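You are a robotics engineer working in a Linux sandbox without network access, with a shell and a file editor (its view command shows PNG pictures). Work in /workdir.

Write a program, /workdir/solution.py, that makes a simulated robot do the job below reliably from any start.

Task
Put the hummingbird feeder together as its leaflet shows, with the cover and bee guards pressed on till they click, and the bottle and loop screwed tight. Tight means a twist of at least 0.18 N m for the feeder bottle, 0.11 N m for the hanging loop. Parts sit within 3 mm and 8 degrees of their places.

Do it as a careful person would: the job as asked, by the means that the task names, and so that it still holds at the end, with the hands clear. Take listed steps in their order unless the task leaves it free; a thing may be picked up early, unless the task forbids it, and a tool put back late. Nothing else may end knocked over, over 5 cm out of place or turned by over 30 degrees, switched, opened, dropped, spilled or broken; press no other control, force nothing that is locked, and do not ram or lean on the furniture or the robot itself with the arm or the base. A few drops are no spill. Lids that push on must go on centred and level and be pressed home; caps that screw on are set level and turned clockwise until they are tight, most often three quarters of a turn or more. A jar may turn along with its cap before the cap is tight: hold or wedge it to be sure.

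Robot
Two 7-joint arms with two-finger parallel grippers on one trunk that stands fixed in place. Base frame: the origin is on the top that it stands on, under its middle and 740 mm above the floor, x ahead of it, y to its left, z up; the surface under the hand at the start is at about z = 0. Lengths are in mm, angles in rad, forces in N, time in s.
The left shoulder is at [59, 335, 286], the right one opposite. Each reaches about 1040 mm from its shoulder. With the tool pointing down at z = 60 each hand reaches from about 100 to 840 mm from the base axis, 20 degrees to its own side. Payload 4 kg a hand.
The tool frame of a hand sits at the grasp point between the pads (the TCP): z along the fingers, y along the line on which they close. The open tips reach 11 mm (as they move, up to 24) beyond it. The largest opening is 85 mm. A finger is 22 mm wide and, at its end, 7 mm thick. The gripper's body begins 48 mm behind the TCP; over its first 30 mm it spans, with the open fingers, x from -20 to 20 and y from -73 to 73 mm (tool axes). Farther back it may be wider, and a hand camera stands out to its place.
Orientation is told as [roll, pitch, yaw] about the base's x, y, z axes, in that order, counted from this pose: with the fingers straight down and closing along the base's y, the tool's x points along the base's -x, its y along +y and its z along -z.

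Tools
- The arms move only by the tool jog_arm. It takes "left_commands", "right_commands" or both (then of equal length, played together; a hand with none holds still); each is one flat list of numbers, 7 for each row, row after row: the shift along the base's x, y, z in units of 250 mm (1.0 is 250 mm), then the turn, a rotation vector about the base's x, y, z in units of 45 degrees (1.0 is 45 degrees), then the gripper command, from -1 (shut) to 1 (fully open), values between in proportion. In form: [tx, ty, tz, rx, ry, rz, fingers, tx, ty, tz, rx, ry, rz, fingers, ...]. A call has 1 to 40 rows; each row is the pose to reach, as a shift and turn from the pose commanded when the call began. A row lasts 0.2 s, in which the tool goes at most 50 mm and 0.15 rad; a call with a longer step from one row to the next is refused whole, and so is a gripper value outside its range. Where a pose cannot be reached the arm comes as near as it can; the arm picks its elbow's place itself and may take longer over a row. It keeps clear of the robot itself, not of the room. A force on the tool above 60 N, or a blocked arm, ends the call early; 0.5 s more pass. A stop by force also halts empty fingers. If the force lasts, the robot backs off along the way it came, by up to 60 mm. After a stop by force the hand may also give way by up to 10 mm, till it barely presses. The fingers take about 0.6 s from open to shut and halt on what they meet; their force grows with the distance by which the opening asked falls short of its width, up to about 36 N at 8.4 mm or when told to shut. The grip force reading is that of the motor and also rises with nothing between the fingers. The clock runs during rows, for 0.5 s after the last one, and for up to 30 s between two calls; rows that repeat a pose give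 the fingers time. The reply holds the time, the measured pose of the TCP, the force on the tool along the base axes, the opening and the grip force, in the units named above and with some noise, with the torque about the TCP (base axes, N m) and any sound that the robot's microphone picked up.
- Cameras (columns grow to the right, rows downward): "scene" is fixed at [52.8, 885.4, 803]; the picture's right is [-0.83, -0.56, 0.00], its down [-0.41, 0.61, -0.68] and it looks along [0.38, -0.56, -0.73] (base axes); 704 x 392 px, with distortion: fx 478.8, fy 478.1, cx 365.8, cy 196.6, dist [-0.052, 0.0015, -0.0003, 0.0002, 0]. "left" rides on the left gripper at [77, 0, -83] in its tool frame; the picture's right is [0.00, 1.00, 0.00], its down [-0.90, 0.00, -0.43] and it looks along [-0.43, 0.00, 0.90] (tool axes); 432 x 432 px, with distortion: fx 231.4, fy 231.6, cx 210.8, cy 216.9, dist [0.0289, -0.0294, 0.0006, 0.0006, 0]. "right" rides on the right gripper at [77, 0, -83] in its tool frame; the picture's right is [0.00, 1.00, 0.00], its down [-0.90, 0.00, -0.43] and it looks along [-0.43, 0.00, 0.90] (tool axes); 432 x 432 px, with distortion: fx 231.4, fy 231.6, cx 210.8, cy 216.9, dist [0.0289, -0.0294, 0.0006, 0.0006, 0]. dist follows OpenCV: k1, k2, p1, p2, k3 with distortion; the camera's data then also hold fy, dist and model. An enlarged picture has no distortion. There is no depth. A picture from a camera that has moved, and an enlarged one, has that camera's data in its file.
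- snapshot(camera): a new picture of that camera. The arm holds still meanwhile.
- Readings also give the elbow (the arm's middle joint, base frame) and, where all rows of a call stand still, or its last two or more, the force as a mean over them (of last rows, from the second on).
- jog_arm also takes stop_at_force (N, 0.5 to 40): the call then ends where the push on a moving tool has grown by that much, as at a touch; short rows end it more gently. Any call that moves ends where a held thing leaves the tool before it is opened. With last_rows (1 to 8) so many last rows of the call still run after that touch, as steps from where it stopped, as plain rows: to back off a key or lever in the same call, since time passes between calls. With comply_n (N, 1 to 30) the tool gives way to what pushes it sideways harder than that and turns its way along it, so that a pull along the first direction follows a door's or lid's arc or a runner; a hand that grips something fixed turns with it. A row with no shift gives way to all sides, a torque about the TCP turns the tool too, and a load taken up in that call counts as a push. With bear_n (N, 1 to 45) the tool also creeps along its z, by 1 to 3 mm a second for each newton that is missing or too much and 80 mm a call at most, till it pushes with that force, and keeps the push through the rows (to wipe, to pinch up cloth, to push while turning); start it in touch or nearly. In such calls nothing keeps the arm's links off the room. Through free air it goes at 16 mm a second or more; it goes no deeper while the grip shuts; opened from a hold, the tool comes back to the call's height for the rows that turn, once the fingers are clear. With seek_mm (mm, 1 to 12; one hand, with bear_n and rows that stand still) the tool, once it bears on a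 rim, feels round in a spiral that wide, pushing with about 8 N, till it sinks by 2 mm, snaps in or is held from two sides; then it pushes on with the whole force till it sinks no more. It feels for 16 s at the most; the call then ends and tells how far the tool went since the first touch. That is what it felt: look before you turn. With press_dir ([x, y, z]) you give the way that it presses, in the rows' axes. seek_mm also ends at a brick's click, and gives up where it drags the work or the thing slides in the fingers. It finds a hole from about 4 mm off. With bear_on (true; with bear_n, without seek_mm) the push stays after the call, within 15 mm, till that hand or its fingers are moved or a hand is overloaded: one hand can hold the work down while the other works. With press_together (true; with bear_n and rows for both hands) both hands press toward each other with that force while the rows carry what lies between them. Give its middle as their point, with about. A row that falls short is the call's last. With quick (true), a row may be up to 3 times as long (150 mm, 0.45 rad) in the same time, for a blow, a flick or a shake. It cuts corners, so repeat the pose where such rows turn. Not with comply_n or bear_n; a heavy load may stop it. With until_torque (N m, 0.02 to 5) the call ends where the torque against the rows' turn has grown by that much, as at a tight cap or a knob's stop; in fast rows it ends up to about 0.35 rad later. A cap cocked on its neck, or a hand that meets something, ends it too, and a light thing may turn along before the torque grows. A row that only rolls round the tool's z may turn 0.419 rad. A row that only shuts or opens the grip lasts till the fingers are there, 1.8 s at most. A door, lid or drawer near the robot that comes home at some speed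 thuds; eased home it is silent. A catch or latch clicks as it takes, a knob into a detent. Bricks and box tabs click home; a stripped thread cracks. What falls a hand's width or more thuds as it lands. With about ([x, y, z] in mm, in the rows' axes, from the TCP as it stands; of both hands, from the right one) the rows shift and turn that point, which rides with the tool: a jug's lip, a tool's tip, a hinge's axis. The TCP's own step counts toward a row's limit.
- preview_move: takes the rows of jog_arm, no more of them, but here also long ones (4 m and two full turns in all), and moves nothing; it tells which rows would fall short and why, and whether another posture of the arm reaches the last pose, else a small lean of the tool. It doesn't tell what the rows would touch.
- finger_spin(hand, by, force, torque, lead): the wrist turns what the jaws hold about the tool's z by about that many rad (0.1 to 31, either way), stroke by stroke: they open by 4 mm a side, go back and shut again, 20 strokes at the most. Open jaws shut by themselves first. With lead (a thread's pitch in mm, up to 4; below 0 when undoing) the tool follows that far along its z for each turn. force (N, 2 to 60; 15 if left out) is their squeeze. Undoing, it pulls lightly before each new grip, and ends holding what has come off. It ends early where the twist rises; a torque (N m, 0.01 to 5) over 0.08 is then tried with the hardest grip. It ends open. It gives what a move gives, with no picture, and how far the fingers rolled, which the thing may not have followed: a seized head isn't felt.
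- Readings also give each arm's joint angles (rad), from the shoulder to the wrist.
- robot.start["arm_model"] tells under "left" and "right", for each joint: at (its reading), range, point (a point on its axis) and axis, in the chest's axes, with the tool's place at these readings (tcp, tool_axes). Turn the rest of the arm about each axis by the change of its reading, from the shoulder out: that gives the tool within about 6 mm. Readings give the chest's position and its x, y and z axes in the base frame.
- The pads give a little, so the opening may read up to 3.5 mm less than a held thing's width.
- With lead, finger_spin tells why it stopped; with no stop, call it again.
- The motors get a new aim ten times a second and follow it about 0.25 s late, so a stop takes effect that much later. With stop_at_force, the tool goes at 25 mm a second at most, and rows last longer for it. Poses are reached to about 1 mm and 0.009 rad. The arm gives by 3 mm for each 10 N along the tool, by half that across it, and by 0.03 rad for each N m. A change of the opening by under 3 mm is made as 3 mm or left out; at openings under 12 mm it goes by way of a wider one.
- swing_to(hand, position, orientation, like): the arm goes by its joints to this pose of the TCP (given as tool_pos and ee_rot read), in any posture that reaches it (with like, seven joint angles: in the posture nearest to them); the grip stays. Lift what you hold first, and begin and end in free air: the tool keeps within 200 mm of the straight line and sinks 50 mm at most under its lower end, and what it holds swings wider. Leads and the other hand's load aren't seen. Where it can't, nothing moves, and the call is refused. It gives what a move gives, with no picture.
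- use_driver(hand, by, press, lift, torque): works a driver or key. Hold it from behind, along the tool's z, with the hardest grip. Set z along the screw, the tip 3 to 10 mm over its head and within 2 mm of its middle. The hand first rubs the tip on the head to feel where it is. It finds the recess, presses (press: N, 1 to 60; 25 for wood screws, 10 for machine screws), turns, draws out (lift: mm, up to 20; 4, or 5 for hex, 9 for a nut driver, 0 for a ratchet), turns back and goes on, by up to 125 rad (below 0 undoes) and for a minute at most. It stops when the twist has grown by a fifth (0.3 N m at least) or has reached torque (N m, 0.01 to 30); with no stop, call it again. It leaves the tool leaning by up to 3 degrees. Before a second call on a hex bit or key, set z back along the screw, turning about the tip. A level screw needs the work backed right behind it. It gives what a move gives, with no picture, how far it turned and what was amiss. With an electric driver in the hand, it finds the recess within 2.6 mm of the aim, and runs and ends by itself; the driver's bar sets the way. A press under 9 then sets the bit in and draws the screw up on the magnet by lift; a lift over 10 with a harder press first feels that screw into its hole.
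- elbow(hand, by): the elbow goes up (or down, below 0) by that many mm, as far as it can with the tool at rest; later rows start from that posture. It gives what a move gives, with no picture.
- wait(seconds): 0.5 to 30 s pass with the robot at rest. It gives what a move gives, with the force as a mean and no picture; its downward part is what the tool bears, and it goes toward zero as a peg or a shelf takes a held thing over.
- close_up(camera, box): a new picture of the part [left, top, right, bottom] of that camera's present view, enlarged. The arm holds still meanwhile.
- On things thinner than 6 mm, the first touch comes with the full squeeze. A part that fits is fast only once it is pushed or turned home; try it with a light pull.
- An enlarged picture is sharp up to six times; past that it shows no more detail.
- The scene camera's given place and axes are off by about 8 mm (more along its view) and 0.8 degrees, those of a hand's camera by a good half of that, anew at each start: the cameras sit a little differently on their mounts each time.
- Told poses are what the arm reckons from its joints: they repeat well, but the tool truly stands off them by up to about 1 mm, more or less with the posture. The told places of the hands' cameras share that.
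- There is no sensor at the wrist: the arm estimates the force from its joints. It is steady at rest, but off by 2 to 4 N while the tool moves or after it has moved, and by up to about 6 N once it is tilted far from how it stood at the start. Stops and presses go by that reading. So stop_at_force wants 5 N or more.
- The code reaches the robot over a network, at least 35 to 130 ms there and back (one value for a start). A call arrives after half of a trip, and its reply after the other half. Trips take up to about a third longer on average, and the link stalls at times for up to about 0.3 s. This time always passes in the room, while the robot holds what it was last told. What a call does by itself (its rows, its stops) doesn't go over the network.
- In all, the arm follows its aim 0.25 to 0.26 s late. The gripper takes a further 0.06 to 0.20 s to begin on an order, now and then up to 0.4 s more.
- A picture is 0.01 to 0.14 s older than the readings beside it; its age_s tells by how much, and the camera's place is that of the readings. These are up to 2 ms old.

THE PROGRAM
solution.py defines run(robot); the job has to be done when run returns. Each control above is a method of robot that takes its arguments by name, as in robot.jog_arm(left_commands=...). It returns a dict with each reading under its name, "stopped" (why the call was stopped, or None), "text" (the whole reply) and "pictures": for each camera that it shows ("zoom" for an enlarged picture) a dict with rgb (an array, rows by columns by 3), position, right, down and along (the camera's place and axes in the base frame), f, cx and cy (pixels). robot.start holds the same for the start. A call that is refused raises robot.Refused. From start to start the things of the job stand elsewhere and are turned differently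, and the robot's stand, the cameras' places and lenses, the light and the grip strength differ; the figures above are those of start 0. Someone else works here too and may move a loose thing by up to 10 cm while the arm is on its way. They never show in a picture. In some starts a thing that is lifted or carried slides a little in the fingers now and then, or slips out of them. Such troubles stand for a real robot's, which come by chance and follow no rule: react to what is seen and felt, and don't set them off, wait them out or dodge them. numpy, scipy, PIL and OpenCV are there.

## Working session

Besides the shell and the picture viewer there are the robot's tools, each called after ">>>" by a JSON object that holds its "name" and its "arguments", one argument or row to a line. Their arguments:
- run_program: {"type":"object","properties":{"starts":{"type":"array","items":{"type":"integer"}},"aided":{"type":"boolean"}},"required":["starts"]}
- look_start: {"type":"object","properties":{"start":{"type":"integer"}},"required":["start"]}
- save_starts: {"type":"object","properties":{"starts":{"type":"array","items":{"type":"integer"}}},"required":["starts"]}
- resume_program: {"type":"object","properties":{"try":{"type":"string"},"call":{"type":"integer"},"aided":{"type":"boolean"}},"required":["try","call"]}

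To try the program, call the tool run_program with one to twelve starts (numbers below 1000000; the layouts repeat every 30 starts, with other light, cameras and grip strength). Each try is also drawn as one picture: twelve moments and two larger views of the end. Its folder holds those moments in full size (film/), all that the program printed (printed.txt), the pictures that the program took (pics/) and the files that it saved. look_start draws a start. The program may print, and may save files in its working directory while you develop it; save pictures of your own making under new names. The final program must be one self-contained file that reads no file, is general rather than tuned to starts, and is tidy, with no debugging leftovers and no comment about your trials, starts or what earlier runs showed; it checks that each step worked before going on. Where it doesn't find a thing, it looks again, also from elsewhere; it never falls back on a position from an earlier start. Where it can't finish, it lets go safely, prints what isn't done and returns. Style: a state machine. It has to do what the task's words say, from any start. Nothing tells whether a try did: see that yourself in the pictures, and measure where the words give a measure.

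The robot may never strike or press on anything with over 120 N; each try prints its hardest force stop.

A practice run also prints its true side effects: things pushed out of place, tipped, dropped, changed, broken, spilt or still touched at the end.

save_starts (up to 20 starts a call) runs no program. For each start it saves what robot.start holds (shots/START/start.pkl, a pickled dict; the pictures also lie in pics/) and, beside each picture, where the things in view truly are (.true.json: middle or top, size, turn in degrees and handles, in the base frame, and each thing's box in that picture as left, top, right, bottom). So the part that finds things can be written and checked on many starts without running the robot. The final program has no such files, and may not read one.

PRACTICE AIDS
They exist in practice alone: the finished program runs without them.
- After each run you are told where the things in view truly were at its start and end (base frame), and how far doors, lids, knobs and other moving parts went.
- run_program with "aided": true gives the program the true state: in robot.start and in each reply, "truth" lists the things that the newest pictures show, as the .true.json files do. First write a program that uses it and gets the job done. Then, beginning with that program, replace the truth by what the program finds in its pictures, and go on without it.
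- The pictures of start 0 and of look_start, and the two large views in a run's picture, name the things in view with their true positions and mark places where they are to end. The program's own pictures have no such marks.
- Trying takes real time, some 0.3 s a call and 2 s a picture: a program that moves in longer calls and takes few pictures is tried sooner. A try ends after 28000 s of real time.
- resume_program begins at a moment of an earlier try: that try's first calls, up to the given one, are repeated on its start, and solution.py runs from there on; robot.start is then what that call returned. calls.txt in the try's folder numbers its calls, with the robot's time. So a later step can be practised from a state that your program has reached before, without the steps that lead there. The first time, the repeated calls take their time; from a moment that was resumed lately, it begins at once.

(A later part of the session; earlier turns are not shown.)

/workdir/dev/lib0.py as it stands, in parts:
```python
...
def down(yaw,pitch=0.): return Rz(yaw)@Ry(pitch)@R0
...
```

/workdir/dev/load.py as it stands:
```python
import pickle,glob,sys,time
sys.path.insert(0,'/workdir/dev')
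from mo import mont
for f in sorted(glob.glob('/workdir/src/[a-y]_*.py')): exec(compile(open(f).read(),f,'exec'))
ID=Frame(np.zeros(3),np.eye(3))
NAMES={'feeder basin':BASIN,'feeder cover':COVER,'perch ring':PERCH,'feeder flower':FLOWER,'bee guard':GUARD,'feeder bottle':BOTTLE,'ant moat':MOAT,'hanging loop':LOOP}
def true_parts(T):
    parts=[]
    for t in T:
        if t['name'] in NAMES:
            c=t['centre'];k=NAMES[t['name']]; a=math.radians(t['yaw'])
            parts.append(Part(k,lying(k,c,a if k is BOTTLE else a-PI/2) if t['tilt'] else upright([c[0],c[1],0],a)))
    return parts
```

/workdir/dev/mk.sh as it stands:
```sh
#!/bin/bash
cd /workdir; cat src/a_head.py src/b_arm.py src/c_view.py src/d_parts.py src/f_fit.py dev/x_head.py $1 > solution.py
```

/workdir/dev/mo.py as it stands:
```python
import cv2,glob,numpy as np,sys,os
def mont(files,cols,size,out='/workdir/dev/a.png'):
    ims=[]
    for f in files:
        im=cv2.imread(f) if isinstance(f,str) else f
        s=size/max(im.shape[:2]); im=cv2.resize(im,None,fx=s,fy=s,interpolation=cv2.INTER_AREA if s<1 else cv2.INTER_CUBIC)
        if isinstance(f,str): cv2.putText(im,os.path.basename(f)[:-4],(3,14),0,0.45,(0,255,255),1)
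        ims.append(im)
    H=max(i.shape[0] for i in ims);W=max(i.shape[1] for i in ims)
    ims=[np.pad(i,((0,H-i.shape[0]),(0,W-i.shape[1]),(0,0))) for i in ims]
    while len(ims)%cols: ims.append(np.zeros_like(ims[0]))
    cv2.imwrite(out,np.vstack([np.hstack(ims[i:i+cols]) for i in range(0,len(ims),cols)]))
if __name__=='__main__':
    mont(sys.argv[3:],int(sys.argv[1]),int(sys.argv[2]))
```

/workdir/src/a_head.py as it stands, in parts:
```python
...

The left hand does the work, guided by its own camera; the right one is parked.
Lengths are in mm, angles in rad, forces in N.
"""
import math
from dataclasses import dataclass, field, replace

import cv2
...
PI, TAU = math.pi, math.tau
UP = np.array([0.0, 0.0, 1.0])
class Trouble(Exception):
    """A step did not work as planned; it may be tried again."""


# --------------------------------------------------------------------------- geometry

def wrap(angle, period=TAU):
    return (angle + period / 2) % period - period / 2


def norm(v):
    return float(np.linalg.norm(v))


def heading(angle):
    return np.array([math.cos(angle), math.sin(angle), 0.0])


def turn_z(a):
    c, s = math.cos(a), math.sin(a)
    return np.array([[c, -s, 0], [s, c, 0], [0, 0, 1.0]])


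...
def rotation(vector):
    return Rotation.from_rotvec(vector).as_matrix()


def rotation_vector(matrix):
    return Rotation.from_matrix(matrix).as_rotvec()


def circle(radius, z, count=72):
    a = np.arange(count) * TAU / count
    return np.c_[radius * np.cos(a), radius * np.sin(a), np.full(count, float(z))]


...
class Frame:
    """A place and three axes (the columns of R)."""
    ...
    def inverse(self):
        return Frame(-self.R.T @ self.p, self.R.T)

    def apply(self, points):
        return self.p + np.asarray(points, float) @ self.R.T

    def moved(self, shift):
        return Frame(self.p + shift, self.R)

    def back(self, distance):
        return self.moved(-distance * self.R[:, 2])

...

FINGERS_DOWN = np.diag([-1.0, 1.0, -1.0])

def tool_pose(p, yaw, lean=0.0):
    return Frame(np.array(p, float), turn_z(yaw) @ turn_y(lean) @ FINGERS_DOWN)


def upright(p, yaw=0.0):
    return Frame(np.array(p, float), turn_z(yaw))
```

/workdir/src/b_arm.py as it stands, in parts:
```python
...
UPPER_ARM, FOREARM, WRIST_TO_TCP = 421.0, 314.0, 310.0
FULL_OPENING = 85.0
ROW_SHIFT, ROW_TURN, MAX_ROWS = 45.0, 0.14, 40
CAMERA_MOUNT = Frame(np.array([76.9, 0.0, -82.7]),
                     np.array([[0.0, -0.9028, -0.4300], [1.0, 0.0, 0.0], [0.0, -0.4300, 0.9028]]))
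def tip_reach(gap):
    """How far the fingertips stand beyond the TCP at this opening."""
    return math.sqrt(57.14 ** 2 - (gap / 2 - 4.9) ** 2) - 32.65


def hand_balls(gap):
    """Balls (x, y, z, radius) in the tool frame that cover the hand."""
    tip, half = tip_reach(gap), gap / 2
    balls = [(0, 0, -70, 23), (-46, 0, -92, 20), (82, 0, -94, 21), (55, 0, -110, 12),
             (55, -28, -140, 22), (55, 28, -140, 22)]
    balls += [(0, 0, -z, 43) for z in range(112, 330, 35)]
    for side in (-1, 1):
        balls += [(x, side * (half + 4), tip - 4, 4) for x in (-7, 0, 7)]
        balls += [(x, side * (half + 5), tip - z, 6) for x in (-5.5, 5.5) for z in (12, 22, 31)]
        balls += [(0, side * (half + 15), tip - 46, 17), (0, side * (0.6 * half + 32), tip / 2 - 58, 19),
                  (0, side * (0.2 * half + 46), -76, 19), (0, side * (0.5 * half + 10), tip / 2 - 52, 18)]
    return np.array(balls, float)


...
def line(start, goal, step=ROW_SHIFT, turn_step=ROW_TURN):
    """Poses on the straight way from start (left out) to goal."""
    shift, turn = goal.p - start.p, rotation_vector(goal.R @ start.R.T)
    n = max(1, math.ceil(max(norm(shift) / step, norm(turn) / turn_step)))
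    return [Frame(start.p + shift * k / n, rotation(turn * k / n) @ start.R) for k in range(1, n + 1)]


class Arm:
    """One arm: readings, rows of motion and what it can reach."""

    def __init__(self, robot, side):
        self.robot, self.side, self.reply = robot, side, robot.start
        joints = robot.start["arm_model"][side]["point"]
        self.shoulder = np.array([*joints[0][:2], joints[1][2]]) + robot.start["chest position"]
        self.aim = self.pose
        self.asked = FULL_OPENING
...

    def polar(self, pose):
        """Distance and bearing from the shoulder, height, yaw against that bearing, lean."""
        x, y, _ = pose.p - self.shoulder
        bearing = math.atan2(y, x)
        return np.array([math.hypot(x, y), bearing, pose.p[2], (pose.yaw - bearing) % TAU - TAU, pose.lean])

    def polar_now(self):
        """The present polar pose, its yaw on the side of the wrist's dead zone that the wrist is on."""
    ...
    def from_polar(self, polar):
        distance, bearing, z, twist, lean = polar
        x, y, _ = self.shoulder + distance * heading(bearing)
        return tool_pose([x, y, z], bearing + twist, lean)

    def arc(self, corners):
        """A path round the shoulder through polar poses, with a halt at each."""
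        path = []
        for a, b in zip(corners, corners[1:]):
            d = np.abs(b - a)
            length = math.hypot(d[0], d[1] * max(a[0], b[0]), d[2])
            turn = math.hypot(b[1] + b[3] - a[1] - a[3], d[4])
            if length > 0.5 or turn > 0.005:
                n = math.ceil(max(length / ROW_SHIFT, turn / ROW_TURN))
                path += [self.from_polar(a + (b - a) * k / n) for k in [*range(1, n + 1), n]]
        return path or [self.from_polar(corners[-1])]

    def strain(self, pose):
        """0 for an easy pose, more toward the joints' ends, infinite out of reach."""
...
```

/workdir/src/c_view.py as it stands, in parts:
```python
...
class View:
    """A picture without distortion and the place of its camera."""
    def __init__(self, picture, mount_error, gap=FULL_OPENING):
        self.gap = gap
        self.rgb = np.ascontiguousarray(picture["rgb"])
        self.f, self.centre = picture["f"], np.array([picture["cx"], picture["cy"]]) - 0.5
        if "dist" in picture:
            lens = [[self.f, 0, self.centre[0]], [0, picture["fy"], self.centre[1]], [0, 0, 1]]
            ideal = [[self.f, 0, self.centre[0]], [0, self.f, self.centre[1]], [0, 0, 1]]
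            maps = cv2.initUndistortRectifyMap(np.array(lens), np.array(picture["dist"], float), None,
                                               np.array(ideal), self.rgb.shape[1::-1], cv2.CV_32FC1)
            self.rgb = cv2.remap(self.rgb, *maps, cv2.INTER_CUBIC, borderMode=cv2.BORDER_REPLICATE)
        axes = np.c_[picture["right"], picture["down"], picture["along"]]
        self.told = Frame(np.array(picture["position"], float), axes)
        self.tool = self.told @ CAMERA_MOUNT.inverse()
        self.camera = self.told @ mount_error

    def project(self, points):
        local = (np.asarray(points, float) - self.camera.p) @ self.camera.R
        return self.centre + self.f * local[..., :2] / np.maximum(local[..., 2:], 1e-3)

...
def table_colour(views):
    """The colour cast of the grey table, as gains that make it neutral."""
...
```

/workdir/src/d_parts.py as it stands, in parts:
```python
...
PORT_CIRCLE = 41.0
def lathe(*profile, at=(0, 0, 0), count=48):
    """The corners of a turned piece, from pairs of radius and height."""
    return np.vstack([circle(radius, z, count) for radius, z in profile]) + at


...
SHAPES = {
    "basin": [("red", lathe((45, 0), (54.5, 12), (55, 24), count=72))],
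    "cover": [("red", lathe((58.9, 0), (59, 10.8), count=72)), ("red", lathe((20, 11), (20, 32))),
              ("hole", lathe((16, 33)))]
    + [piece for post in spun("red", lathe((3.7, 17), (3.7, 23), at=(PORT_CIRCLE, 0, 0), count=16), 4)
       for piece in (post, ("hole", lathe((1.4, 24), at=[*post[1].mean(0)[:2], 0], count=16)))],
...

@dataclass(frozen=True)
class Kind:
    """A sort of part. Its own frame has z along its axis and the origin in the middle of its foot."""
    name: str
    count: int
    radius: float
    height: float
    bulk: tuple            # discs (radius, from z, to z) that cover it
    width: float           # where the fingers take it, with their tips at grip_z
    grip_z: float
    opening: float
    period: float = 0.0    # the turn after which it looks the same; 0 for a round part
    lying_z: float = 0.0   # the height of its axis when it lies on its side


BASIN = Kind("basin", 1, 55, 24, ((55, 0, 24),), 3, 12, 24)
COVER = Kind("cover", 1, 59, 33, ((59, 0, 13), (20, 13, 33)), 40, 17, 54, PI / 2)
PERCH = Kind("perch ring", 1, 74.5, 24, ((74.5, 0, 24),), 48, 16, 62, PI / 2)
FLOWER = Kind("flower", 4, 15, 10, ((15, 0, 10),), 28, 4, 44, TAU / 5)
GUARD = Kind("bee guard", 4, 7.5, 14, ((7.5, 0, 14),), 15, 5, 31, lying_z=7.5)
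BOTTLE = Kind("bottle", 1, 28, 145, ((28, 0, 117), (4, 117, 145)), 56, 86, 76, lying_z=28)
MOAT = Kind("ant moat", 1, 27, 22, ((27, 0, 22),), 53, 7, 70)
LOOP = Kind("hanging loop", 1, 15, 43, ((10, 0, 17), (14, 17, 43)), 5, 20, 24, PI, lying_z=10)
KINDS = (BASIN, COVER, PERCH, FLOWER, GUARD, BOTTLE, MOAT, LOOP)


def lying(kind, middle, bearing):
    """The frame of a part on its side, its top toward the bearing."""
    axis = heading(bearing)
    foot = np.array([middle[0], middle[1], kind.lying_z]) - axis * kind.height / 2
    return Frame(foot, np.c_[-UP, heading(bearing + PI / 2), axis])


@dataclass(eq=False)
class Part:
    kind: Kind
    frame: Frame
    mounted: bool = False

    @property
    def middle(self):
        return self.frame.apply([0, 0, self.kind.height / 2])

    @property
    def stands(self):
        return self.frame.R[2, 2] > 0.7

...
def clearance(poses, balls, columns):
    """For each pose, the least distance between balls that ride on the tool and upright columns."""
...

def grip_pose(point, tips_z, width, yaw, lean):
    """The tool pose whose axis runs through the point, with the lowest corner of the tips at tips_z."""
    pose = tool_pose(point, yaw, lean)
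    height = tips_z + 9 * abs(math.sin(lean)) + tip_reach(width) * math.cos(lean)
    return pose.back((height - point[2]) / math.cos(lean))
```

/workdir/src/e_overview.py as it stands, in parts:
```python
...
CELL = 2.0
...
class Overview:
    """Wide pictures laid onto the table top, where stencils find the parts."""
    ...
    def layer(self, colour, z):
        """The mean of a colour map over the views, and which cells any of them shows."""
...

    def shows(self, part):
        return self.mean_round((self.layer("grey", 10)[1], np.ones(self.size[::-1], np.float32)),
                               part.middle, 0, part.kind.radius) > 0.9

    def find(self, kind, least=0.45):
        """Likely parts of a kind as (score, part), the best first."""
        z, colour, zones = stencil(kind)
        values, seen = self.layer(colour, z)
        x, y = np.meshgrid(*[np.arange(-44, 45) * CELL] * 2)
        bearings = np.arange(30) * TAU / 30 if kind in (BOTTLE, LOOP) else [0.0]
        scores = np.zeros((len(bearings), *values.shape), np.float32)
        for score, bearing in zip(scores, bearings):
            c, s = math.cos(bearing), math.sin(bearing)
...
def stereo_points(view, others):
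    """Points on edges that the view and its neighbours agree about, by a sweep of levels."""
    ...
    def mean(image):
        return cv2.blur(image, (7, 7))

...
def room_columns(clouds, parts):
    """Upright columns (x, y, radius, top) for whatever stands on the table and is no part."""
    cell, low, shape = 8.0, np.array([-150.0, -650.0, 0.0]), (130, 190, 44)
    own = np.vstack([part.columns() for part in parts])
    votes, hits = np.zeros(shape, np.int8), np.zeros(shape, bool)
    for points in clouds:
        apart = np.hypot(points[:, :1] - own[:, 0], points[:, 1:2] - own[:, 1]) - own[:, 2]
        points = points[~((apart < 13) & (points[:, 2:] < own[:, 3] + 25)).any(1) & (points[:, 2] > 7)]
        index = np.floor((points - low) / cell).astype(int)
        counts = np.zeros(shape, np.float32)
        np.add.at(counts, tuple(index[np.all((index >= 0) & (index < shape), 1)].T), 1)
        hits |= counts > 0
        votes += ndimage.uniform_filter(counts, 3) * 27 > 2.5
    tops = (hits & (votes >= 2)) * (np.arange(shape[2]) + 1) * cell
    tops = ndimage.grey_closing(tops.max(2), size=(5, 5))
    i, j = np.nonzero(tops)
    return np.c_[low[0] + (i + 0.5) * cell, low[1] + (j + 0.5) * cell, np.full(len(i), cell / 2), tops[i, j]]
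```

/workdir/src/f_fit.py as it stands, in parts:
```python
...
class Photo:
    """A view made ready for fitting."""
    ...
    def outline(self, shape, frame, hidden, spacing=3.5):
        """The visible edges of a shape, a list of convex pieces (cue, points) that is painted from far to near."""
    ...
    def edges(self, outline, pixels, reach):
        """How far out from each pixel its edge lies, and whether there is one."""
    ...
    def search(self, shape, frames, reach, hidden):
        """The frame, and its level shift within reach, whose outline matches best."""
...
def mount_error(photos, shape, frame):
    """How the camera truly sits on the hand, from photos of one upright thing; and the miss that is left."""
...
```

```bash
cd /workdir && cp -r src dev/src_old && python3 - <<'EOF'
import re
s=open('src/a_head.py').read()
s=s.replace('''The left hand does the work, guided by its own camera; the right one is parked.
Lengths are in mm, angles in rad, forces in N.
"""
import math
from dataclasses import dataclass, field, replace
''','''The left hand does the work, guided by its own camera. The right hand holds the feeder
against turning while the bottle and the loop are tightened, and measures their twist.
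Lengths are in mm, angles in rad, forces in N.
"""
import heapq
import itertools
import math
from collections import Counter
from dataclasses import dataclass
from enum import Enum, auto
''')
s=s.replace('''    """A step did not work as planned; it may be tried again."""
''','''    """A step did not work as planned; it may be tried again."""


class Lost(Trouble):
    """A part is not where it was last seen."""
''')
s=s.replace('''FINGERS_DOWN = np.diag''','''ORIGIN = Frame(np.zeros(3), np.eye(3))
FINGERS_DOWN = np.diag''')
open('src/a_head.py','w').write(s)

s=open('src/b_arm.py').read()
a=s.index('class Arm:'); b=s.index('    def polar(self')
s=s[:a]+'''def told_camera(picture):
    return Frame(np.array(picture["position"], float), np.c_[picture["right"], picture["down"], picture["along"]])


class Link:
    """The robot, its latest readings and the number of clicks heard so far."""

    def __init__(self, robot):
        self.robot, self.reply, self.clicks = robot, robot.start, 0

    def act(self, control, **arguments):
        self.reply = getattr(self.robot, control)(**arguments)
        self.clicks += any(text.startswith("heard") and ("snap" in text or "click" in text)
                           for text in self.reply["text"].splitlines())


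class Arm:
    """One arm: readings, rows of motion and what it can reach."""

    def __init__(self, link, side):
        start = link.robot.start
        self.link, self.side, self.asked = link, side, FULL_OPENING
        joints = start["arm_model"][side]["point"]
        self.shoulder = np.array([*joints[0][:2], joints[1][2]]) + start["chest position"]
        self.offsets, self.offset = [], np.zeros(3)
        self.aim = self.pose

    def read(self, name):
        return self.link.reply[f"{self.side}_{name}"]

    @property
    def pose(self):
        turn = Rotation.from_euler("xyz", self.read("ee_rot")).as_matrix()
        return Frame(self.offset + self.read("tool_pos"), turn @ FINGERS_DOWN)

    @property
    def gap(self):
        return self.read("finger_gap")

    def picture(self, box=None):
        """A picture from this hand's camera. Its told place also shows the offset of the pose readings."""
        robot = self.link.robot
        picture = (robot.close_up(camera=self.side, box=box)["pictures"]["zoom"] if box
                   else robot.snapshot(camera=self.side)["pictures"][self.side])
        self.offsets.append((told_camera(picture) @ CAMERA_MOUNT.inverse()).p - self.read("tool_pos"))
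        change = np.median(self.offsets, 0) - self.offset
        self.offset, self.aim = self.offset + change, self.aim.moved(change)
        return picture

    def rows(self, path):
        grip = min(1.0, max(-1.0, 2 * self.asked / FULL_OPENING - 1))
        flat = []
        for pose in path:
            flat += [*((pose.p - self.aim.p) / 250), *(rotation_vector(pose.R @ self.aim.R.T) / (PI / 4)), grip]
        return {f"{self.side}_commands": [float(v) for v in flat]}

    def reckon(self, goal):
        """Rows count from the commanded pose. Small misses are mostly scatter; large ones show where it lies."""
        pose = self.pose
        shift, turn = pose.p - goal.p, rotation_vector(pose.R @ goal.R.T)
        self.aim = Frame(goal.p + shift * np.where(np.abs(shift) > 0.9, 1.0, 0.25),
                         rotation(turn * np.where(np.abs(turn) > 0.009, 1.0, 0.25)) @ goal.R)
        return norm(shift)

    def follow(self, path, **options):
        """Runs the poses as rows; tells why the robot stopped early, or None."""
        for first in range(0, len(path), MAX_ROWS):
            part = path[first:first + MAX_ROWS]
            self.link.act("jog_arm", **self.rows(part), **options)
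            miss = self.reckon(part[-1])
            if self.link.reply["stopped"] or miss > 25:
                return self.link.reply["stopped"] or "fell short"
        return None

    def go(self, goal):
        return self.follow(line(self.aim, goal) + [goal])

    def feel(self, goal, force=7.0, step=3.0):
        """Goes slowly toward the goal; tells whether it was stopped on the way."""
        return self.follow(line(self.aim, goal, step), stop_at_force=force) is not None

    def rise(self, by):
        return self.go(self.aim.moved(UP * by))

    def fingers(self, gap):
        self.asked = gap
        self.follow([self.aim] * 3)
        return self.gap

    def reaches(self, path):
        """Asks the robot whether it can follow the path."""
        stride = math.ceil(len(path) / MAX_ROWS)
        return "short" not in self.link.robot.preview_move(**self.rows(path[::-1][::stride][::-1]))["text"]

    def raise_elbow(self):
        """Turns the elbow back up when it has drifted to a side."""
        wrist = self.pose.back(WRIST_TO_TCP).p - self.shoulder
        side = np.cross(UP, wrist)
        if abs((self.read("elbow") - self.shoulder) @ side) > 130 * norm(side):
            self.link.act("elbow", hand=self.side, by=300)
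            self.reckon(self.aim)

'''+s[b:]
s=s.replace('''    def arc(self, corners):''','''    def arc(self, corners, step=ROW_SHIFT):''').replace("n = math.ceil(max(length / ROW_SHIFT, turn / ROW_TURN))","n = math.ceil(max(length / step, turn / ROW_TURN))")
s=s.replace("balls += [(0, 0, -z, 43) for z in range(112, 330, 35)]","balls += [(0, 0, -z, 43 if z < 220 else 52) for z in range(112, 330, 35)]")
open('src/b_arm.py','w').write(s)

s=open('src/c_view.py').read()
s=s.replace('''        axes = np.c_[picture["right"], picture["down"], picture["along"]]
        self.told = Frame(np.array(picture["position"], float), axes)
''','''        self.told = told_camera(picture)
''')
open('src/c_view.py','w').write(s)

s=open('src/d_parts.py').read()
a=s.index('@dataclass(frozen=True)'); b=s.index('def lying(')
s=s[:a]+'''@dataclass(frozen=True)
class Kind:
    """A sort of part. Its own frame has z along its axis and the origin in the middle of its foot."""
    name: str
    count: int
    bulk: tuple            # discs (radius, from z, to z) that cover it
    seat: float            # the height of its foot in the finished feeder
    width: float           # where the fingers take it, with their tips at tips_z
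    tips_z: float
    opening: float
    period: float = 0.0    # the turn after which it looks the same; 0 for a round part
    lying_z: float = 0.0   # the height of its axis when it lies on its side

    @property
    def radius(self):
        return max(radius for radius, _, _ in self.bulk)

    @property
    def height(self):
        return self.bulk[-1][2]

    @property
    def shape(self):
        return SHAPES[self.name]


BASIN = Kind("basin", 1, ((55, 0, 24),), 0, 4.5, 13, 24)
COVER = Kind("cover", 1, ((59, 0, 11), (45, 11, 24), (20, 24, 33)), 17, 39, 17, 54, PI / 2)
PERCH = Kind("perch ring", 1, ((74.5, 0, 24),), 14, 48.5, 18, 62, PI / 2)
FLOWER = Kind("flower", 4, ((15, 0, 10),), 28, 30, 4, 44, TAU / 5)
GUARD = Kind("bee guard", 4, ((7.5, 0, 14),), 35, 15, 6, 31, lying_z=7.5)
BOTTLE = Kind("bottle", 1, ((28, 0, 111), (4, 111, 145)), 38, 56, 90, 76, lying_z=28)
MOAT = Kind("ant moat", 1, ((27, 0, 22),), 149, 53.5, 7, 70)
LOOP = Kind("hanging loop", 1, ((10, 0, 17), (14, 17, 42)), 171, 20, 6.5, 38, PI, lying_z=10)
KINDS = (BASIN, COVER, PERCH, FLOWER, GUARD, BOTTLE, MOAT, LOOP)


'''+s[b:s.index('def grip_pose')].replace("    mounted: bool = False\n","").rstrip()+"\n\n\n"
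open('src/d_parts.py','w').write(s)
EOF
tail -25 src/d_parts.py; tail -5 src/f_fit.py; cat dev/x3.py | head -30
```

```text
    def columns(self):
        """Upright columns (x, y, radius, top) that cover it where it is."""
        if self.stands:
            return np.array([(*self.frame.p[:2], r, self.frame.p[2] + top) for r, _, top in self.kind.bulk])
        balls = self.balls()
        centres = self.frame.apply(balls[:, :3])
        return np.c_[centres[:, :2], balls[:, 3], centres[:, 2] + balls[:, 3]]


def clearance(poses, balls, columns):
    """For each pose, the least distance between balls that ride on the tool and upright columns."""
    places = np.array([pose.apply(balls[:, :3]) for pose in poses])
    least = np.full(len(poses), 60.0)
    for k, centres in enumerate(places):
        low, high = centres[:, :2].min(0) - 105, centres[:, :2].max(0) + 105
        near = columns[np.all((columns[:, :2] + columns[:, 2:3] > low)
                              & (columns[:, :2] - columns[:, 2:3] < high), 1)]
        if len(near):
            aside = np.hypot(centres[:, :1] - near[:, 0], centres[:, 1:2] - near[:, 1]) - near[:, 2]
            above = centres[:, 2:] - near[:, 3]
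            apart = np.hypot(np.maximum(aside, 0), np.maximum(above, 0)) - balls[:, 3:]
            least[k] = min(least[k], apart.min())
    return least


        result = optimize.least_squares(misses, x, loss="soft_l1", f_scale=0.4, x_scale=[1, 1, 1, .005, .005, .005, 1, 1])
        x = result.x
    if len(sights) < 0.8 * len(photos):
        return None, math.inf
    return Frame(x[:3], rotation(x[3:6])), float(np.sqrt(np.mean(result.fun[:-6] ** 2)))
def run(robot):
    x=X(robot); L=x.L; S=np.array([402,80,0.]); L.asked=62
    x.photo(S+UP*30,70); C=x.loc('cover',upright(S+UP*17,math.radians(-93)),(3,3,0,0,0,.1))
    c=np.array([263,168,0.]); yaw=math.radians(-84-90); lean=-0.15
    g=grip_pose(c+UP*20,18,48,yaw,lean)
    x.to(g.back(100),200); x.photo(c+UP*10,90,'perch'); F=x.loc('perch ring',upright(c,math.radians(-84)),(3,3,0,0,0,.1)); g=grip_pose(F.p+UP*20,18,48,yaw,lean)
    L.go(g.back(25)); L.go(g,step=5,stop_at_force=8); L.fingers(0); x.show('grip'); H=L.aim.inverse()@F; L.shift([0,0,100])
    g2=upright(C.p+UP*27,C.yaw)@H.inverse(); x.to(g2,150); x.photo(C.p+UP*40,90,'perch over')
    F=x.loc('perch ring',x.ph.view.tool@H,(2,2,2,.05,.05,.05),0,pivot=19); C=x.loc('cover',C,(3,3,0,0,0,.1),hide=[('perch ring',F)])
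    L.go(L.aim.moved(np.r_[(C.p-F.p)[:2],0])); L.go(L.aim.moved(-UP*24),step=2,stop_at_force=6); x.show('low'); L.fingers(54); L.shift([0,0,80]); x.photo(S+UP*30,90,'perch on'); x.tell('perch ring',S)
    F=x.loc('perch ring',upright(C.p-UP*3,C.yaw),(2,2,2,.05,.05,.1),0,pivot=19)
    fl=[np.array(p+[0.]) for p in ([408,285],[542,130],[521,35],[351,486])]
    gl=[np.array(p+[0.]) for p in ([382,170],[496,330],[406,386],[406,542])]
    for name,truth,lst,tips,w,op,spin in (('flower','feeder flower',fl,4,28,44,TAU/5),('bee guard','bee guard',gl,6,15,31,0)):
      for k,c in enumerate(lst):
        a=C.yaw+k*PI/2; P=C.p+41*heading(a); yaw=wrap(a+PI,PI)-PI; L.asked=op
        g=grip_pose(c+UP*5,tips,w,-PI,0)
        x.to(g.back(50),150); x.photo(c+UP*5,30,name); F=x.loc(name,upright(c),(3,3,0,0,0,.2 if spin else 0),spin=spin); g=grip_pose(F.p+UP*5,tips,w,-PI,0).moved(-x.bias)
        L.go(g.back(15)); L.go(g,step=5,stop_at_force=8); L.fingers(0); x.show('grip'); H=L.aim.moved(x.bias).inverse()@F; L.shift([0,0,60])
        g2=grip_pose(P+UP*5,tips+41+6,w,yaw,0)
        x.to(g2,150); x.photo(P+UP*30,60,name+' over'); F=x.loc(name,x.ph.view.tool@H,(2,2,1,.03,.03,.1 if spin else 0),2,pivot=7); x.tell(truth,P)
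        C=x.loc('cover',C,(3,3,0,0,0,.05),0,hide=[(name,F)]); P=C.p+41*heading(C.yaw+k*PI/2)
        L.go(L.aim.moved(np.r_[(P-F.p)[:2],0])); z0=L.aim.p[2]-F.p[2]
        L.go(L.aim.moved(UP*((32 if spin else 30)-F.p[2])),step=2,stop_at_force=6); x.show('low'); print('foot',L.pose.p[2]-z0)
        if not spin:
            if k%2:
                L.fingers(22); L.shift([0,0,20]); L.fingers(0); L.shift([0,0,-20],step=2,stop_at_force=6); x.show('touch')
            for n in (10,15,20,30):
                L.follow([L.aim]*4,bear_n=n); L.aim=L.pose; x.show('bear%d'%n)
                if heard(L): break
```

```bash
cd /workdir && cat > src/g_bench.py <<'EOF'


# --------------------------------------------------------------------------- what stands where

MAP_LOW, MAP_HIGH = (-60, -450), (800, 800)
ROBOT_COLUMNS = np.array([[60, 335, 48, 340], [60, -335, 48, 340], [0, 0, 70, 500]], float)


class Feeder:
    """The parts that are together so far, each with its place in the feeder's frame."""

    def __init__(self):
        self.frame, self.places = None, []

    @staticmethod
    def place(kind, port=0):
        return upright(UP * kind.seat + (PORT_CIRCLE * heading(port * PI / 2) if kind.count > 1 else 0))

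    def count(self, kind):
        return sum(other is kind for other, _ in self.places)

    def parts(self):
        return [Part(kind, self.frame @ place) for kind, place in self.places]

    def shape(self):
        """The pieces that are fast on the cover show their edges; the loose ones only hide things."""
        pieces = []
        for kind, place in self.places:
            if kind in (COVER, GUARD) or len(self.places) == 1:
                pieces += [(cue, place.apply(points)) for cue, points in kind.shape]
            elif kind is FLOWER:
                pieces.append((None, place.apply(lathe((16, 0), (16, 10)))))
            elif kind is not BASIN:
                pieces += [(None, place.apply(points) * [1.04, 1.04, 1]) for _, points in kind.shape]
        return pieces


class Bench:
    """The loose parts, the feeder, the other things and the bare table top."""

    def __init__(self):
        self.parts, self.feeder, self.site = [], Feeder(), None
        self.room, self.mistakes = ROBOT_COLUMNS, []
        self.margins = None

    def loose(self, kind):
        return [part for part in self.parts if part.kind is kind]

    def columns(self, without=None, feeder=True):
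        parts = [part for part in self.parts if part is not without] + (self.feeder.parts() if feeder else [])
        return np.vstack([self.room] + [part.columns() for part in parts])

    def read(self, views, gains, clouds):
        """Makes the map anew from wide views and the points that they show in depth."""
        together = self.feeder.parts()
        overview = Overview(views, gains, MAP_LOW, MAP_HIGH, ROBOT_COLUMNS[:1])
        tall = room_columns(clouds, together)
        self.parts = []
        for kind in KINDS:
            wanted = kind.count - self.feeder.count(kind)
            others = self.parts + together + [part for part in self.mistakes if part.kind is kind]
            hits = [part for _, part in overview.find(kind)] if wanted else []
            self.parts += [part for part in hits if plausible(part, others, tall)][:wanted]
        self.room = np.vstack([ROBOT_COLUMNS, room_columns(clouds, self.parts + together)])
        self.margins = overview.table_margins(self.parts + together)

    def spots(self, shoulder, radius, step):
        """Points with that much table round them, where the hand can work from straight above."""
        x, y = np.mgrid[MAP_LOW[0]:MAP_HIGH[0]:step, MAP_LOW[1]:MAP_HIGH[1]:step]
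        points = np.c_[x.ravel(), y.ravel(), np.zeros(x.size)]
        cells = ((points[:, :2] - MAP_LOW) / CELL).astype(int)
        reach = np.hypot(*(points - shoulder)[:, :2].T)
        keep = (self.margins[cells[:, 1], cells[:, 0]] > radius) & (reach > 275) & (reach < 580) & (points[:, 0] > 170)
        return points[keep], reach[keep]

    def free_spots(self, shoulder, part, radius):
        """Places (cost, point) to lay a part aside, clear of the other things and of the site."""
        points, reach = self.spots(shoulder, radius, 16)
        room = np.minimum(distances(points, self.columns(part)), np.hypot(*(points - self.site)[:, :2].T) - 90) - radius
        costs = (((reach - 380) / 200) ** 2 + np.maximum(0, 45 - room) / 15
                 + np.hypot(*(points - part.frame.p)[:, :2].T) / 400)
        order = [k for k in np.argsort(costs) if room[k] > 8]
        return [(costs[k], points[k]) for k in order[:150]]

    def site_cost(self, points, part):
        """What it costs to build at these points on account of a loose part: 1 or more to lay it aside."""
        gap = distances(points, part.columns())
        if part.kind is BASIN:
            return np.zeros(len(points))
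        if part.kind in (COVER, PERCH):
            return np.where(gap < 66, math.inf, np.maximum(0, 80 - gap) / 30)
        return np.where(gap < (100 if part.kind in (BOTTLE, LOOP) else 86), {BOTTLE: 5, LOOP: 2}.get(part.kind, 1), 0)

    def choose_site(self, shoulder, other_shoulder):
        """Where to build: easy for both arms, with as few parts to lay aside as may be."""
        points, reach = self.spots(shoulder, 62, 8)
        room = distances(points, self.room)
        across = np.hypot(*(points - other_shoulder)[:, :2].T)
        costs = (((reach - 410) / 130) ** 2 + (np.maximum(0, 620 - across) / 80) ** 2
                 + (np.maximum(0, across - 820) / 60) ** 2 + (np.maximum(0, 125 - room) / 25) ** 2
                 + sum(self.site_cost(points, part) for part in self.parts))
        costs[(reach < 320) | (room < 88)] = math.inf
        if not np.isfinite(costs).any():
            raise Lost("there is no room to build the feeder")
        self.site = points[costs.argmin()]

    def in_the_way(self):
        return [part for part in self.parts if self.site_cost(self.site[None], part)[0] >= 1]


def distances(points, columns):
    """For each point, how far the nearest column stands from it."""
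    return np.array([(np.hypot(*(columns[:, :2] - point[:2]).T) - columns[:, 2]).min(initial=999) for point in points])


def plausible(part, others, tall):
    """Whether a likely part lies on the table in a place that nothing else takes."""
    own = part.columns()
    over = tall[tall[:, 3] > own[:, 3].max() + 30]
    if np.sum(distances(over, own) < 6) > 2 + part.kind.radius / 4:
        return False
    return all((distances(own, other.columns()) - own[:, 2]).min() > -6 for other in others)
EOF
cat > src/h_hand.py <<'EOF'


# --------------------------------------------------------------------------- planning moves

YAWS = np.arange(24) * TAU / 24
LEANS = np.radians([0, 10, -10, 18, -18, 26, -26, 34, -34, 42, -42])
PAD = 11.0             # half the width of a finger
LEVEL_KINDS = (FLOWER, GUARD, MOAT)    # go on only with the fingers straight down


@dataclass
class Option:
    """One way to do a thing: the hand travels to near, and works at pose."""
    cost: float
    near: Frame
    pose: Frame
    detail: object = None


def alike(a, b, distance, angle):
    return norm(a.p - b.p) < distance and np.trace(a.R.T @ b.R) > 1 + 2 * math.cos(angle)


def headroom(pose, balls):
    """How far the bulky balls stay above the table."""
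    return (pose.apply(balls[:, :3])[:, 2] - balls[:, 3] + 8 * (balls[:, 3] < 7)).min()


def grip_pose(point, width, yaw, lean, past):
    """The tool pose with the lower corner of the tips at the height of the point, and that far past it."""
    pose, side = tool_pose([0, 0, 0], yaw, lean), math.copysign(1, lean)
    return pose.moved(point + side * past * heading(yaw) - pose.R @ [-side * PAD, 0, tip_reach(width)])


def can_stand(part, pose):
    """Whether a part gripped like this can be stood on the table."""
    standing = part.frame.inverse() @ pose
    return standing.R[2, 2] < 0.01 and headroom(standing, hand_balls(FULL_OPENING)) > 10


def standing_grasps(part):
    kind, frame = part.kind, part.frame
    first = {COVER: PI / 4, PERCH: 0.0, LOOP: PI / 2}.get(kind)
    yaws = YAWS if first is None else frame.yaw + first + np.arange(0, TAU - 0.1, kind.period)
    for yaw, lean in itertools.product(yaws, LEANS):
        sin, cos = abs(math.sin(lean)), math.cos(lean)
        tips_z = max(2.5, kind.tips_z - 10 * sin) if kind in LEVEL_KINDS else kind.tips_z
        past = min(PAD * cos, (3.2 if kind in (FLOWER, GUARD, PERCH) else 6.5) * cos / (sin + 1e-9))
        cost = 2 * sin + 2 * (lean != 0 and kind not in (BASIN, COVER, PERCH))
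        for aside in (-53.5, 53.5) if kind is BASIN else (0,):
            point = frame.p + UP * tips_z + aside * heading(yaw + PI / 2)
            yield cost, grip_pose(point, kind.width, yaw, lean, past), kind.width


def lying_grasps(part):
    """Grasps that lean toward the part's top let it be stood up; the others serve to lay it elsewhere."""
    for side, lean in itertools.product((1, -1), np.radians(np.arange(-40, 60, 7.5) + 2.5)):
        yaw = part.bearing + (side < 0) * PI
        if part.kind is BOTTLE:
            width, best = 56, 0.55
            pose = tool_pose(part.frame.apply([0, 0, 74]), yaw, side * lean)
        else:
            width, best = 28, 0.8
            sin, cos = abs(math.sin(lean)), math.cos(lean)
            point = part.frame.apply([0, 0, 27.9]) * [1, 1, 0] + 2 * UP
            pose = grip_pose(point, width, yaw, side * lean, 8 * (cos - sin) / (cos + sin))
        yield (2 * abs(lean - best) if can_stand(part, pose) else 4 + abs(lean)), pose, width


def grasps(part):
    """Options to take a part, each with the width that it should then have between the fingers."""
    back = 50 + max(part.kind.radius, 0 if part.stands else part.kind.height / 2 - 10)
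    return [Option(cost, pose.back(back), pose, width)
            for cost, pose, width in (standing_grasps if part.stands else lying_grasps)(part)]


class Hand(Arm):
    """An arm that finds its way among the things on the bench, and the part that it holds."""

    def __init__(self, link, side, bench):
        super().__init__(link, side)
        self.bench, self.held, self.hold = bench, None, ORIGIN

    @property
    def load(self):
        """Where the held part is."""
        return self.pose @ self.hold

    def ranked(self, options, gap, columns):
        """The options that are within reach and clear of the columns, the easiest first."""
        balls = hand_balls(gap)
        heap = [(option.cost, k, False) for k, option in enumerate(options)]
        heapq.heapify(heap)
        while heap:
            cost, k, judged = heapq.heappop(heap)
            option = options[k]
            if judged:
                yield option
                continue
            cost += max(self.strain(option.near), self.strain(option.pose))
            if cost < math.inf and headroom(option.pose, balls) > 8:
                room = clearance([option.pose] + line(option.pose, option.near, 20), balls, columns).min()
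                if room > 1.5:
                    heapq.heappush(heap, (cost + (max(0, 14 - room) / 8) ** 2, k, True))

    def route(self, goal, gap, columns):
        """The lowest clear way to a pose: up, round the shoulder and down. None if there is none."""
        balls, margin, floor = hand_balls(gap), 10, 65
        if self.held:
            own = self.held.balls()
            balls = np.vstack([balls, np.c_[self.hold.apply(own[:, :3]), own[:, 3]]])
            margin, floor = (24 if self.held.kind is BASIN else 10), 36
        start, end = self.polar_now(), self.polar(goal)
        lowest = max(start[2], end[2])
        for z, detour in itertools.product(np.arange(lowest, max(lowest, 430) + 1, 15), (None, 380)):
            corners = [np.r_[polar[:2], z, polar[3:]] for polar in (start, end)]
            if detour:
                corners[1:1] = [np.r_[detour, polar[1:]] for polar in corners]
            level = [self.from_polar(corners[0])] + self.arc(corners, 14)
            if (min(headroom(pose, balls) for pose in level) > floor and clearance(level, balls, columns).min() > margin
                    and max(map(self.strain, level[1::3] + level[-1:])) < math.inf):
                return self.arc([start, *corners, end])
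        return None

    def reach(self, options, gap, clear_of=None, avoid=np.empty((0, 4))):
        """Travels to the easiest option and returns it. At the work itself, only clear_of counts."""
        columns, failed = np.vstack([self.bench.columns(self.held), avoid]), []
        for option in self.ranked(options, gap, columns if clear_of is None else clear_of):
            if len(failed) == 12:
                break
            if any(alike(option.pose, pose, 30, 0.1) for pose in failed):
                continue
            path = self.route(option.near, gap, columns)
            if path and self.reaches(path + line(option.near, option.pose)):
                self.asked = 0 if self.held else gap
                why = self.follow(path)
                self.check_hold()
                if why:
                    raise Trouble(f"the {self.side} hand did not get through: {why}")
                self.raise_elbow()
                return option
            failed.append(option.pose)
        raise Trouble(f"the {self.side} hand finds no clear pose within reach")

    def travel(self, pose, gap=FULL_OPENING, **options):
        return self.reach([Option(0, pose, pose)], gap, **options)

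    def check_hold(self):
        if self.held and self.gap < self.width - 3:
            part, self.held = self.held, None
            part.frame = upright(self.load.p * [1, 1, 0])
            raise Lost(f"the {part.kind.name} has slipped out of the fingers")

    def turn(self, angle, push):
        """Turns clockwise about the tool's axis while it bears down."""
        count = math.ceil(angle / 0.3)
        turns = [angle * k / count for k in range(1, count + 1)] + [angle] * 2
        return self.follow([Frame(self.aim.p, turn_z(-a) @ self.aim.R) for a in turns], bear_n=push)
EOF
python3 - <<'EOF'
s=open('/workdir/src/e_overview.py').read()
a=s.index('    def shows(self'); b=s.index('    def find(self')
s=s[:a]+'''    def table_margins(self, parts):
        """For each cell, how far the bare table reaches round it once the parts are away."""
        (grey, seen), (value, _) = self.layer("grey", 0), self.layer("value", 0)
        bare = (grey > 0.6) & (seen > 0)
        bare = (bare & (np.abs(np.log((value + 1) / np.median(value[bare]))) < 0.55)).astype(np.uint8)
        for x, y, radius, top in np.vstack([part.columns() for part in parts]):
            cell = np.round((np.array([x, y]) - self.low) / CELL).astype(int)
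            cv2.circle(bare, cell, round((radius + 8 + 0.5 * top) / CELL), 1, -1)
        bare = cv2.morphologyEx(bare, cv2.MORPH_CLOSE, np.ones((3, 3), np.uint8))
        return cv2.distanceTransform(bare, cv2.DIST_L2, 5) * CELL

'''+s[b:]
s=s.replace("own = np.vstack([part.columns() for part in parts])\n    votes","own = np.vstack([np.empty((0, 4))] + [part.columns() for part in parts])\n    votes")
open('/workdir/src/e_overview.py','w').write(s)
EOF
```

```text
(no output)
```

```bash
cd /workdir && cat > src/i_eye.py <<'EOF'


# --------------------------------------------------------------------------- looking

FAR_STATIONS = [(520 + 20 * (-1) ** k, math.radians(35 - 11 * k), 370, -0.5, 0) for k in range(10)]
NEAR_STATIONS = [(250 + 20 * (-1) ** k, math.radians(20 * k - 65), 330, -PI, 0) for k in range(8)]


def turned(frame, angle, pivot):
    """The frame turned about the vertical through the height pivot of its own axis."""
    centre = frame.apply([0, 0, pivot])
    return Frame(centre + turn_z(angle) @ (frame.p - centre), turn_z(angle) @ frame.R)


def find_upright(photo, shape, guess, hidden, reach, period=0.0, turn_known=False):
    """Fits an upright shape: its place first and then, unless it is round, its turn."""
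    size = max(np.hypot(*points[:, :2].T).max() for _, points in shape)
    coarse = np.arange(0, period, 0.3) if period and size < 20 else [0.0]
    frame = photo.search(shape, [turned(guess, angle, 0) for angle in coarse], reach, hidden)
    if period and size >= 20 and not turn_known:
        frame = photo.fit(shape, frame, (3, 3, 0, 0, 0, 0), hidden).frame
        marks = [(cue if 30 < norm(points[:, :2].mean(0)) < 60 else None, points) for cue, points in shape]
        frame = photo.search(marks, [turned(frame, angle, 0) for angle in np.arange(-period / 2, period / 2, 0.025)], 0, hidden)
    return photo.fit(shape, frame, (3, 3, 0, 0, 0, 0.1 if period else 0), hidden)


def find_part(photo, part, reach):
    kind = part.kind
    if part.stands:
        return find_upright(photo, kind.shape, part.frame, photo.hand, reach, kind.period)
    pivot = kind.height / 2
    frames = [turned(part.frame, angle, pivot) for angle in np.arange(-10, 11) * 1.4 / pivot]
    frame = photo.search(kind.shape, frames, reach, photo.hand)
    return photo.fit(kind.shape, frame, (3, 3, 0, 0, 0, 0.1), photo.hand, pivot=pivot)


class Eye:
    """The camera on the working hand."""

    def __init__(self, hand):
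        self.hand, self.mount_error, self.gains = hand, ORIGIN, None
        self.lens = hand.link.robot.start["pictures"][hand.side]

    def photo(self, point, radius):
        """An enlarged picture of what lies within the radius of a point."""
        local = (self.hand.pose @ CAMERA_MOUNT @ self.mount_error).inverse().apply(point)
        size, scale = len(self.lens["rgb"]), self.lens["f"] / local[2]
        half = min(size // 2 - 1, max(36, round(radius * scale)))
        centre = np.clip([self.lens["cx"], self.lens["cy"]] + scale * local[:2], half, size - half)
        picture = self.hand.picture([int(v) for v in (*(centre - half), *(centre + half))])
        return Photo(View(picture, self.mount_error, self.hand.gap), self.gains)

    def sweep(self, shift):
        """Wide pictures of the whole bench, from two arcs high above it."""
        hand, pictures = self.hand, []
        hand.asked = FULL_OPENING
        for station in FAR_STATIONS + NEAR_STATIONS:
            start, end = hand.polar_now(), np.add(station, [0, shift, 0, 0, 0])
            corners = [start, end]
            if not pictures:
                corners.insert(1, np.array([min(start[0], 540), start[1], 370, start[3], 0.0]))
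                corners.insert(1, np.r_[start[:2], min(370, start[2] + 120), start[3:]])
            hand.follow(hand.arc(corners))
            hand.raise_elbow()
            pictures.append(hand.picture())
        self.gains = table_colour([View(picture, self.mount_error) for picture in pictures])
        return pictures

    def study(self, pictures):
        """Hands the bench the views of a sweep, with the points that neighbours among them show in depth."""
        views = [View(picture, self.mount_error) for picture in pictures]
        clouds = [stereo_points(arc[k], [arc[k - 1], arc[k + 1]])
                  for arc in (views[:len(FAR_STATIONS)], views[len(FAR_STATIONS):]) for k in range(1, len(arc) - 1)]
        self.hand.bench.read(views, self.gains, clouds)

    def calibrate(self, guard):
        """Finds how the camera sits on the hand, from photos of a bee guard from many sides."""
        hand, photos = self.hand, []
        views = [((0, 0), 66), ((50, 30), 100), ((30, -40), 170)]
        for twist in np.linspace(-5.4, -0.8, 5):
            views.reverse()
            for aside, height in views:
                pose = tool_pose(guard.frame.p + UP * (height + 20), hand.polar(guard.frame)[1] + twist)
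                pose = pose.moved(-pose.R @ [*aside, 0])
                try:
                    hand.travel(pose)
                except Trouble:
                    continue
                photos.append(self.photo(guard.middle, 28))
        error, miss = mount_error(photos, GUARD.shape, guard.frame) if len(photos) >= 10 else (None, math.inf)
        if miss < 0.5:
            self.mount_error = error
        return miss < 0.5

    def locate(self, part):
        """Puts right the place of a loose part, from where the hand is."""
        photo = self.photo(part.middle, max(part.kind.radius, part.kind.height / 2) + 18)
        for reach in (8, 22):
            fit = find_part(photo, part, reach)
            if fit.support > 0.6:
                part.frame = fit.frame
                return
        self.hand.bench.mistakes.append(part)
        raise Lost(f"the {part.kind.name} is not where it was")
EOF
cat > dev/t5.py <<'EOF'
exec(open('/workdir/dev/load.py').read())
np.set_printoptions(suppress=True,precision=2)
for f in sorted(glob.glob('runs/008*/data.pkl')):
    D=pickle.load(open(f,'rb')); g=table_colour([View(p,ID) for p in D['survey']])
    cal=[l for l in D['looks'] if l[0]=='cal']; E,miss=mount_error([Photo(View(l[2],ID),g) for l in cal],GUARD.shape,Frame(*cal[0][1])); print(f,miss,E and E.p)
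    if E is None: continue
    rng=np.random.default_rng(0)
    for tag,fr,z,T in D['looks']:
        if tag in('cal','wide'): continue
        k=[k for k in KINDS if k.name==tag][0]; F=Frame(*fr); ph=Photo(View(z,E),g)
        P=Part(k,F); G=turned(F,rng.uniform(-3,3) if P.stands else rng.uniform(-.12,.12),k.height/2).moved(np.r_[rng.uniform(-4,4,2),0]); t=time.time()
        r=find_part(ph,Part(k,G),8); Q=Part(k,r.frame)
        print('  %s %.2f %s %s %.1fs;'%(tag[:5],r.support,(Q.middle-P.middle)[:2].round(1),'%.0f'%math.degrees(wrap(r.frame.yaw-F.yaw,k.period or TAU)) if k.period or not P.stands else '',time.time()-t),end='')
    print()
EOF
python3 dev/t5.py
```

```text
runs/008_start18/data.pkl 0.11460067351971069 [-1.83 -0.05 -1.75]
  perch 0.84 [0.2 0.5] 1 0.2s;  basin 0.52 [0.  0.1]  0.0s;  flowe 1.00 [0.1 0.5] -35 0.0s;  bottl 0.64 [-0.3  0.5] 1 0.1s;  flowe 0.98 [ 0.6 -0. ] -35 0.0s;  bee g 0.99 [ 0.3 -0.5]  0.0s;  flowe 0.98 [-0.6  0. ] -36 0.0s;  hangi 0.84 [ 0.2 -1.3] 0 0.2s;  bee g 1.00 [-0.2 -0.3]  0.0s;  bee g 0.99 [ 0.6 -0.8]  0.0s;  bee g 1.00 [ 0.4 -0.3]  0.0s;  flowe 0.97 [0.2 0.2] 36 0.0s;  ant m 0.84 [ 0.2 -0.3]  0.0s;  cover 0.78 [-0.2 -0.6] 0 0.1s;
runs/008_start27/data.pkl 0.1199093837125526 [-5.82  0.48 -0.42]
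  perch 0.87 [ 0.4 -1.8] -0 0.2s;  bee g 1.00 [ 0.3 -1.3]  0.0s;  bee g 0.98 [-0.1 -1.2]  0.0s;  flowe 0.98 [ 0.6 -0.3] -36 0.0s;  flowe 0.97 [-0.6 -1.5] -36 0.0s;  bee g 0.99 [ 0.3 -0.7]  0.0s;  flowe 0.97 [-0.4 -0.8] -36 0.0s;  bee g 1.00 [ 0.7 -1.3]  0.0s;  hangi 0.94 [ 0.3 -1. ] 1 0.2s;  basin 0.46 [-0.3 -0.5]  0.0s;  bottl 0.83 [ 0.4 -0.6] -0 0.1s;  ant m 0.96 [ 0.4 -0.7]  0.0s;  flowe 0.98 [-0.4 -1.1] 36 0.0s;  cover 0.63 [ 0.5 -0. ] -0 0.1s;
runs/008_start5/data.pkl 0.12215201314777754 [-1.19  2.22 -0.84]
  bee g 1.00 [0.9 0.1]  0.0s;  perch 0.87 [0.6 0.4] 0 0.2s;  flowe 0.99 [ 1.  -0.1] -36 0.0s;  bee g 1.00 [1.2 0.6]  0.0s;  flowe 0.98 [1.7 0.1] -36 0.0s;  hangi 0.90 [1.  0.2] 0 0.2s;  basin 0.53 [-0.4  0.8]  0.0s;  flowe 0.97 [ 0.5 -0.3] -36 0.1s;  bee g 1.00 [ 1.  -0.4]  0.0s;  ant m 0.91 [0.4 0.1]  0.0s;  bottl 0.82 [ 0.5 -0.5] -0 0.1s;  flowe 0.97 [1.2 0.4] -36 0.0s;  bee g 0.98 [0.2 0.5]  0.0s;  cover 0.87 [0.2 0.1] 0 0.1s;
runs/008_start8/data.pkl 0.07410760422633678 [-4.18  0.13 -2.15]
  perch 0.82 [-0.4  0.1] -0 0.2s;  bee g 0.98 [-0.8 -0.4]  0.0s;  flowe 0.96 [-0.5 -1.1] 35 0.0s;  hangi 0.87 [-0.5 -0.2] -0 0.2s;  bee g 1.00 [-0.5 -0.6]  0.0s;  flowe 0.98 [-0.7 -0.8] 35 0.0s;  bee g 1.00 [-1.2 -0.7]  0.0s;  flowe 0.96 [-0.5 -1. ] 35 0.0s;  basin 0.38 [-0.4  0.3]  0.0s;  bottl 0.91 [-1.4 -0.5] -0 0.1s;  bee g 1.00 [-0.9  0.3]  0.0s;  ant m 0.99 [-0.7 -0.1]  0.0s;  flowe 0.98 [0.2 0. ] 35 0.0s;  cover 0.60 [-1.2 -1.1] -1 0.1s;
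```

```bash
cd /workdir && cat > dev/ov.py <<'EOF'
def overlay(ph,shape,fr,hidden=None,size=520,text=''):
    hidden=ph.hand if hidden is None else hidden
    s=size/ph.rgb.shape[0]; im=cv2.resize(ph.view.rgb[...,::-1],None,fx=s,fy=s,interpolation=cv2.INTER_CUBIC).copy()
    o=ph.outline(shape,fr,hidden)
    if len(o):
        px=ph.view.project(fr.apply(o.points)); sc=ph.view.scale(fr.apply(o.points).mean(0)); off,there=ph.edges(o,px,max(2,round(.5*sc))); ok=there&(np.abs(off)<max(1.3,.45*sc))
        for p,k in zip(px,ok): cv2.circle(im,tuple(np.round(((p+.5)*s-.5)*4).astype(int)),4,(0,255,0) if k else (255,0,255),-1,cv2.LINE_AA,2)
    cv2.putText(im,text,(3,14),0,0.45,(0,255,255),1); return im
EOF
echo "exec(open('/workdir/dev/ov.py').read())" >> dev/load.py
cat > dev/t6.py <<'EOF'
exec(open('/workdir/dev/load.py').read())
ims=[]
for f in sorted(glob.glob('runs/008*/data.pkl'))[1:]:
    D=pickle.load(open(f,'rb')); g=table_colour([View(p,ID) for p in D['survey']])
    cal=[l for l in D['looks'] if l[0]=='cal']; E,miss=mount_error([Photo(View(l[2],ID),g) for l in cal],GUARD.shape,Frame(*cal[0][1]))
    for k in (BASIN,COVER,BOTTLE):
      for tag,fr,z,T in D['looks']:
        if tag==k.name:
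          ph=Photo(View(z,E),g); r=find_part(ph,Part(k,Frame(*fr)),8); ims.append(overlay(ph,k.shape,r.frame,text='%.2f'%r.support))
mont(ims,3,520)
EOF
python3 dev/t6.py
```

```text
(no output)
```

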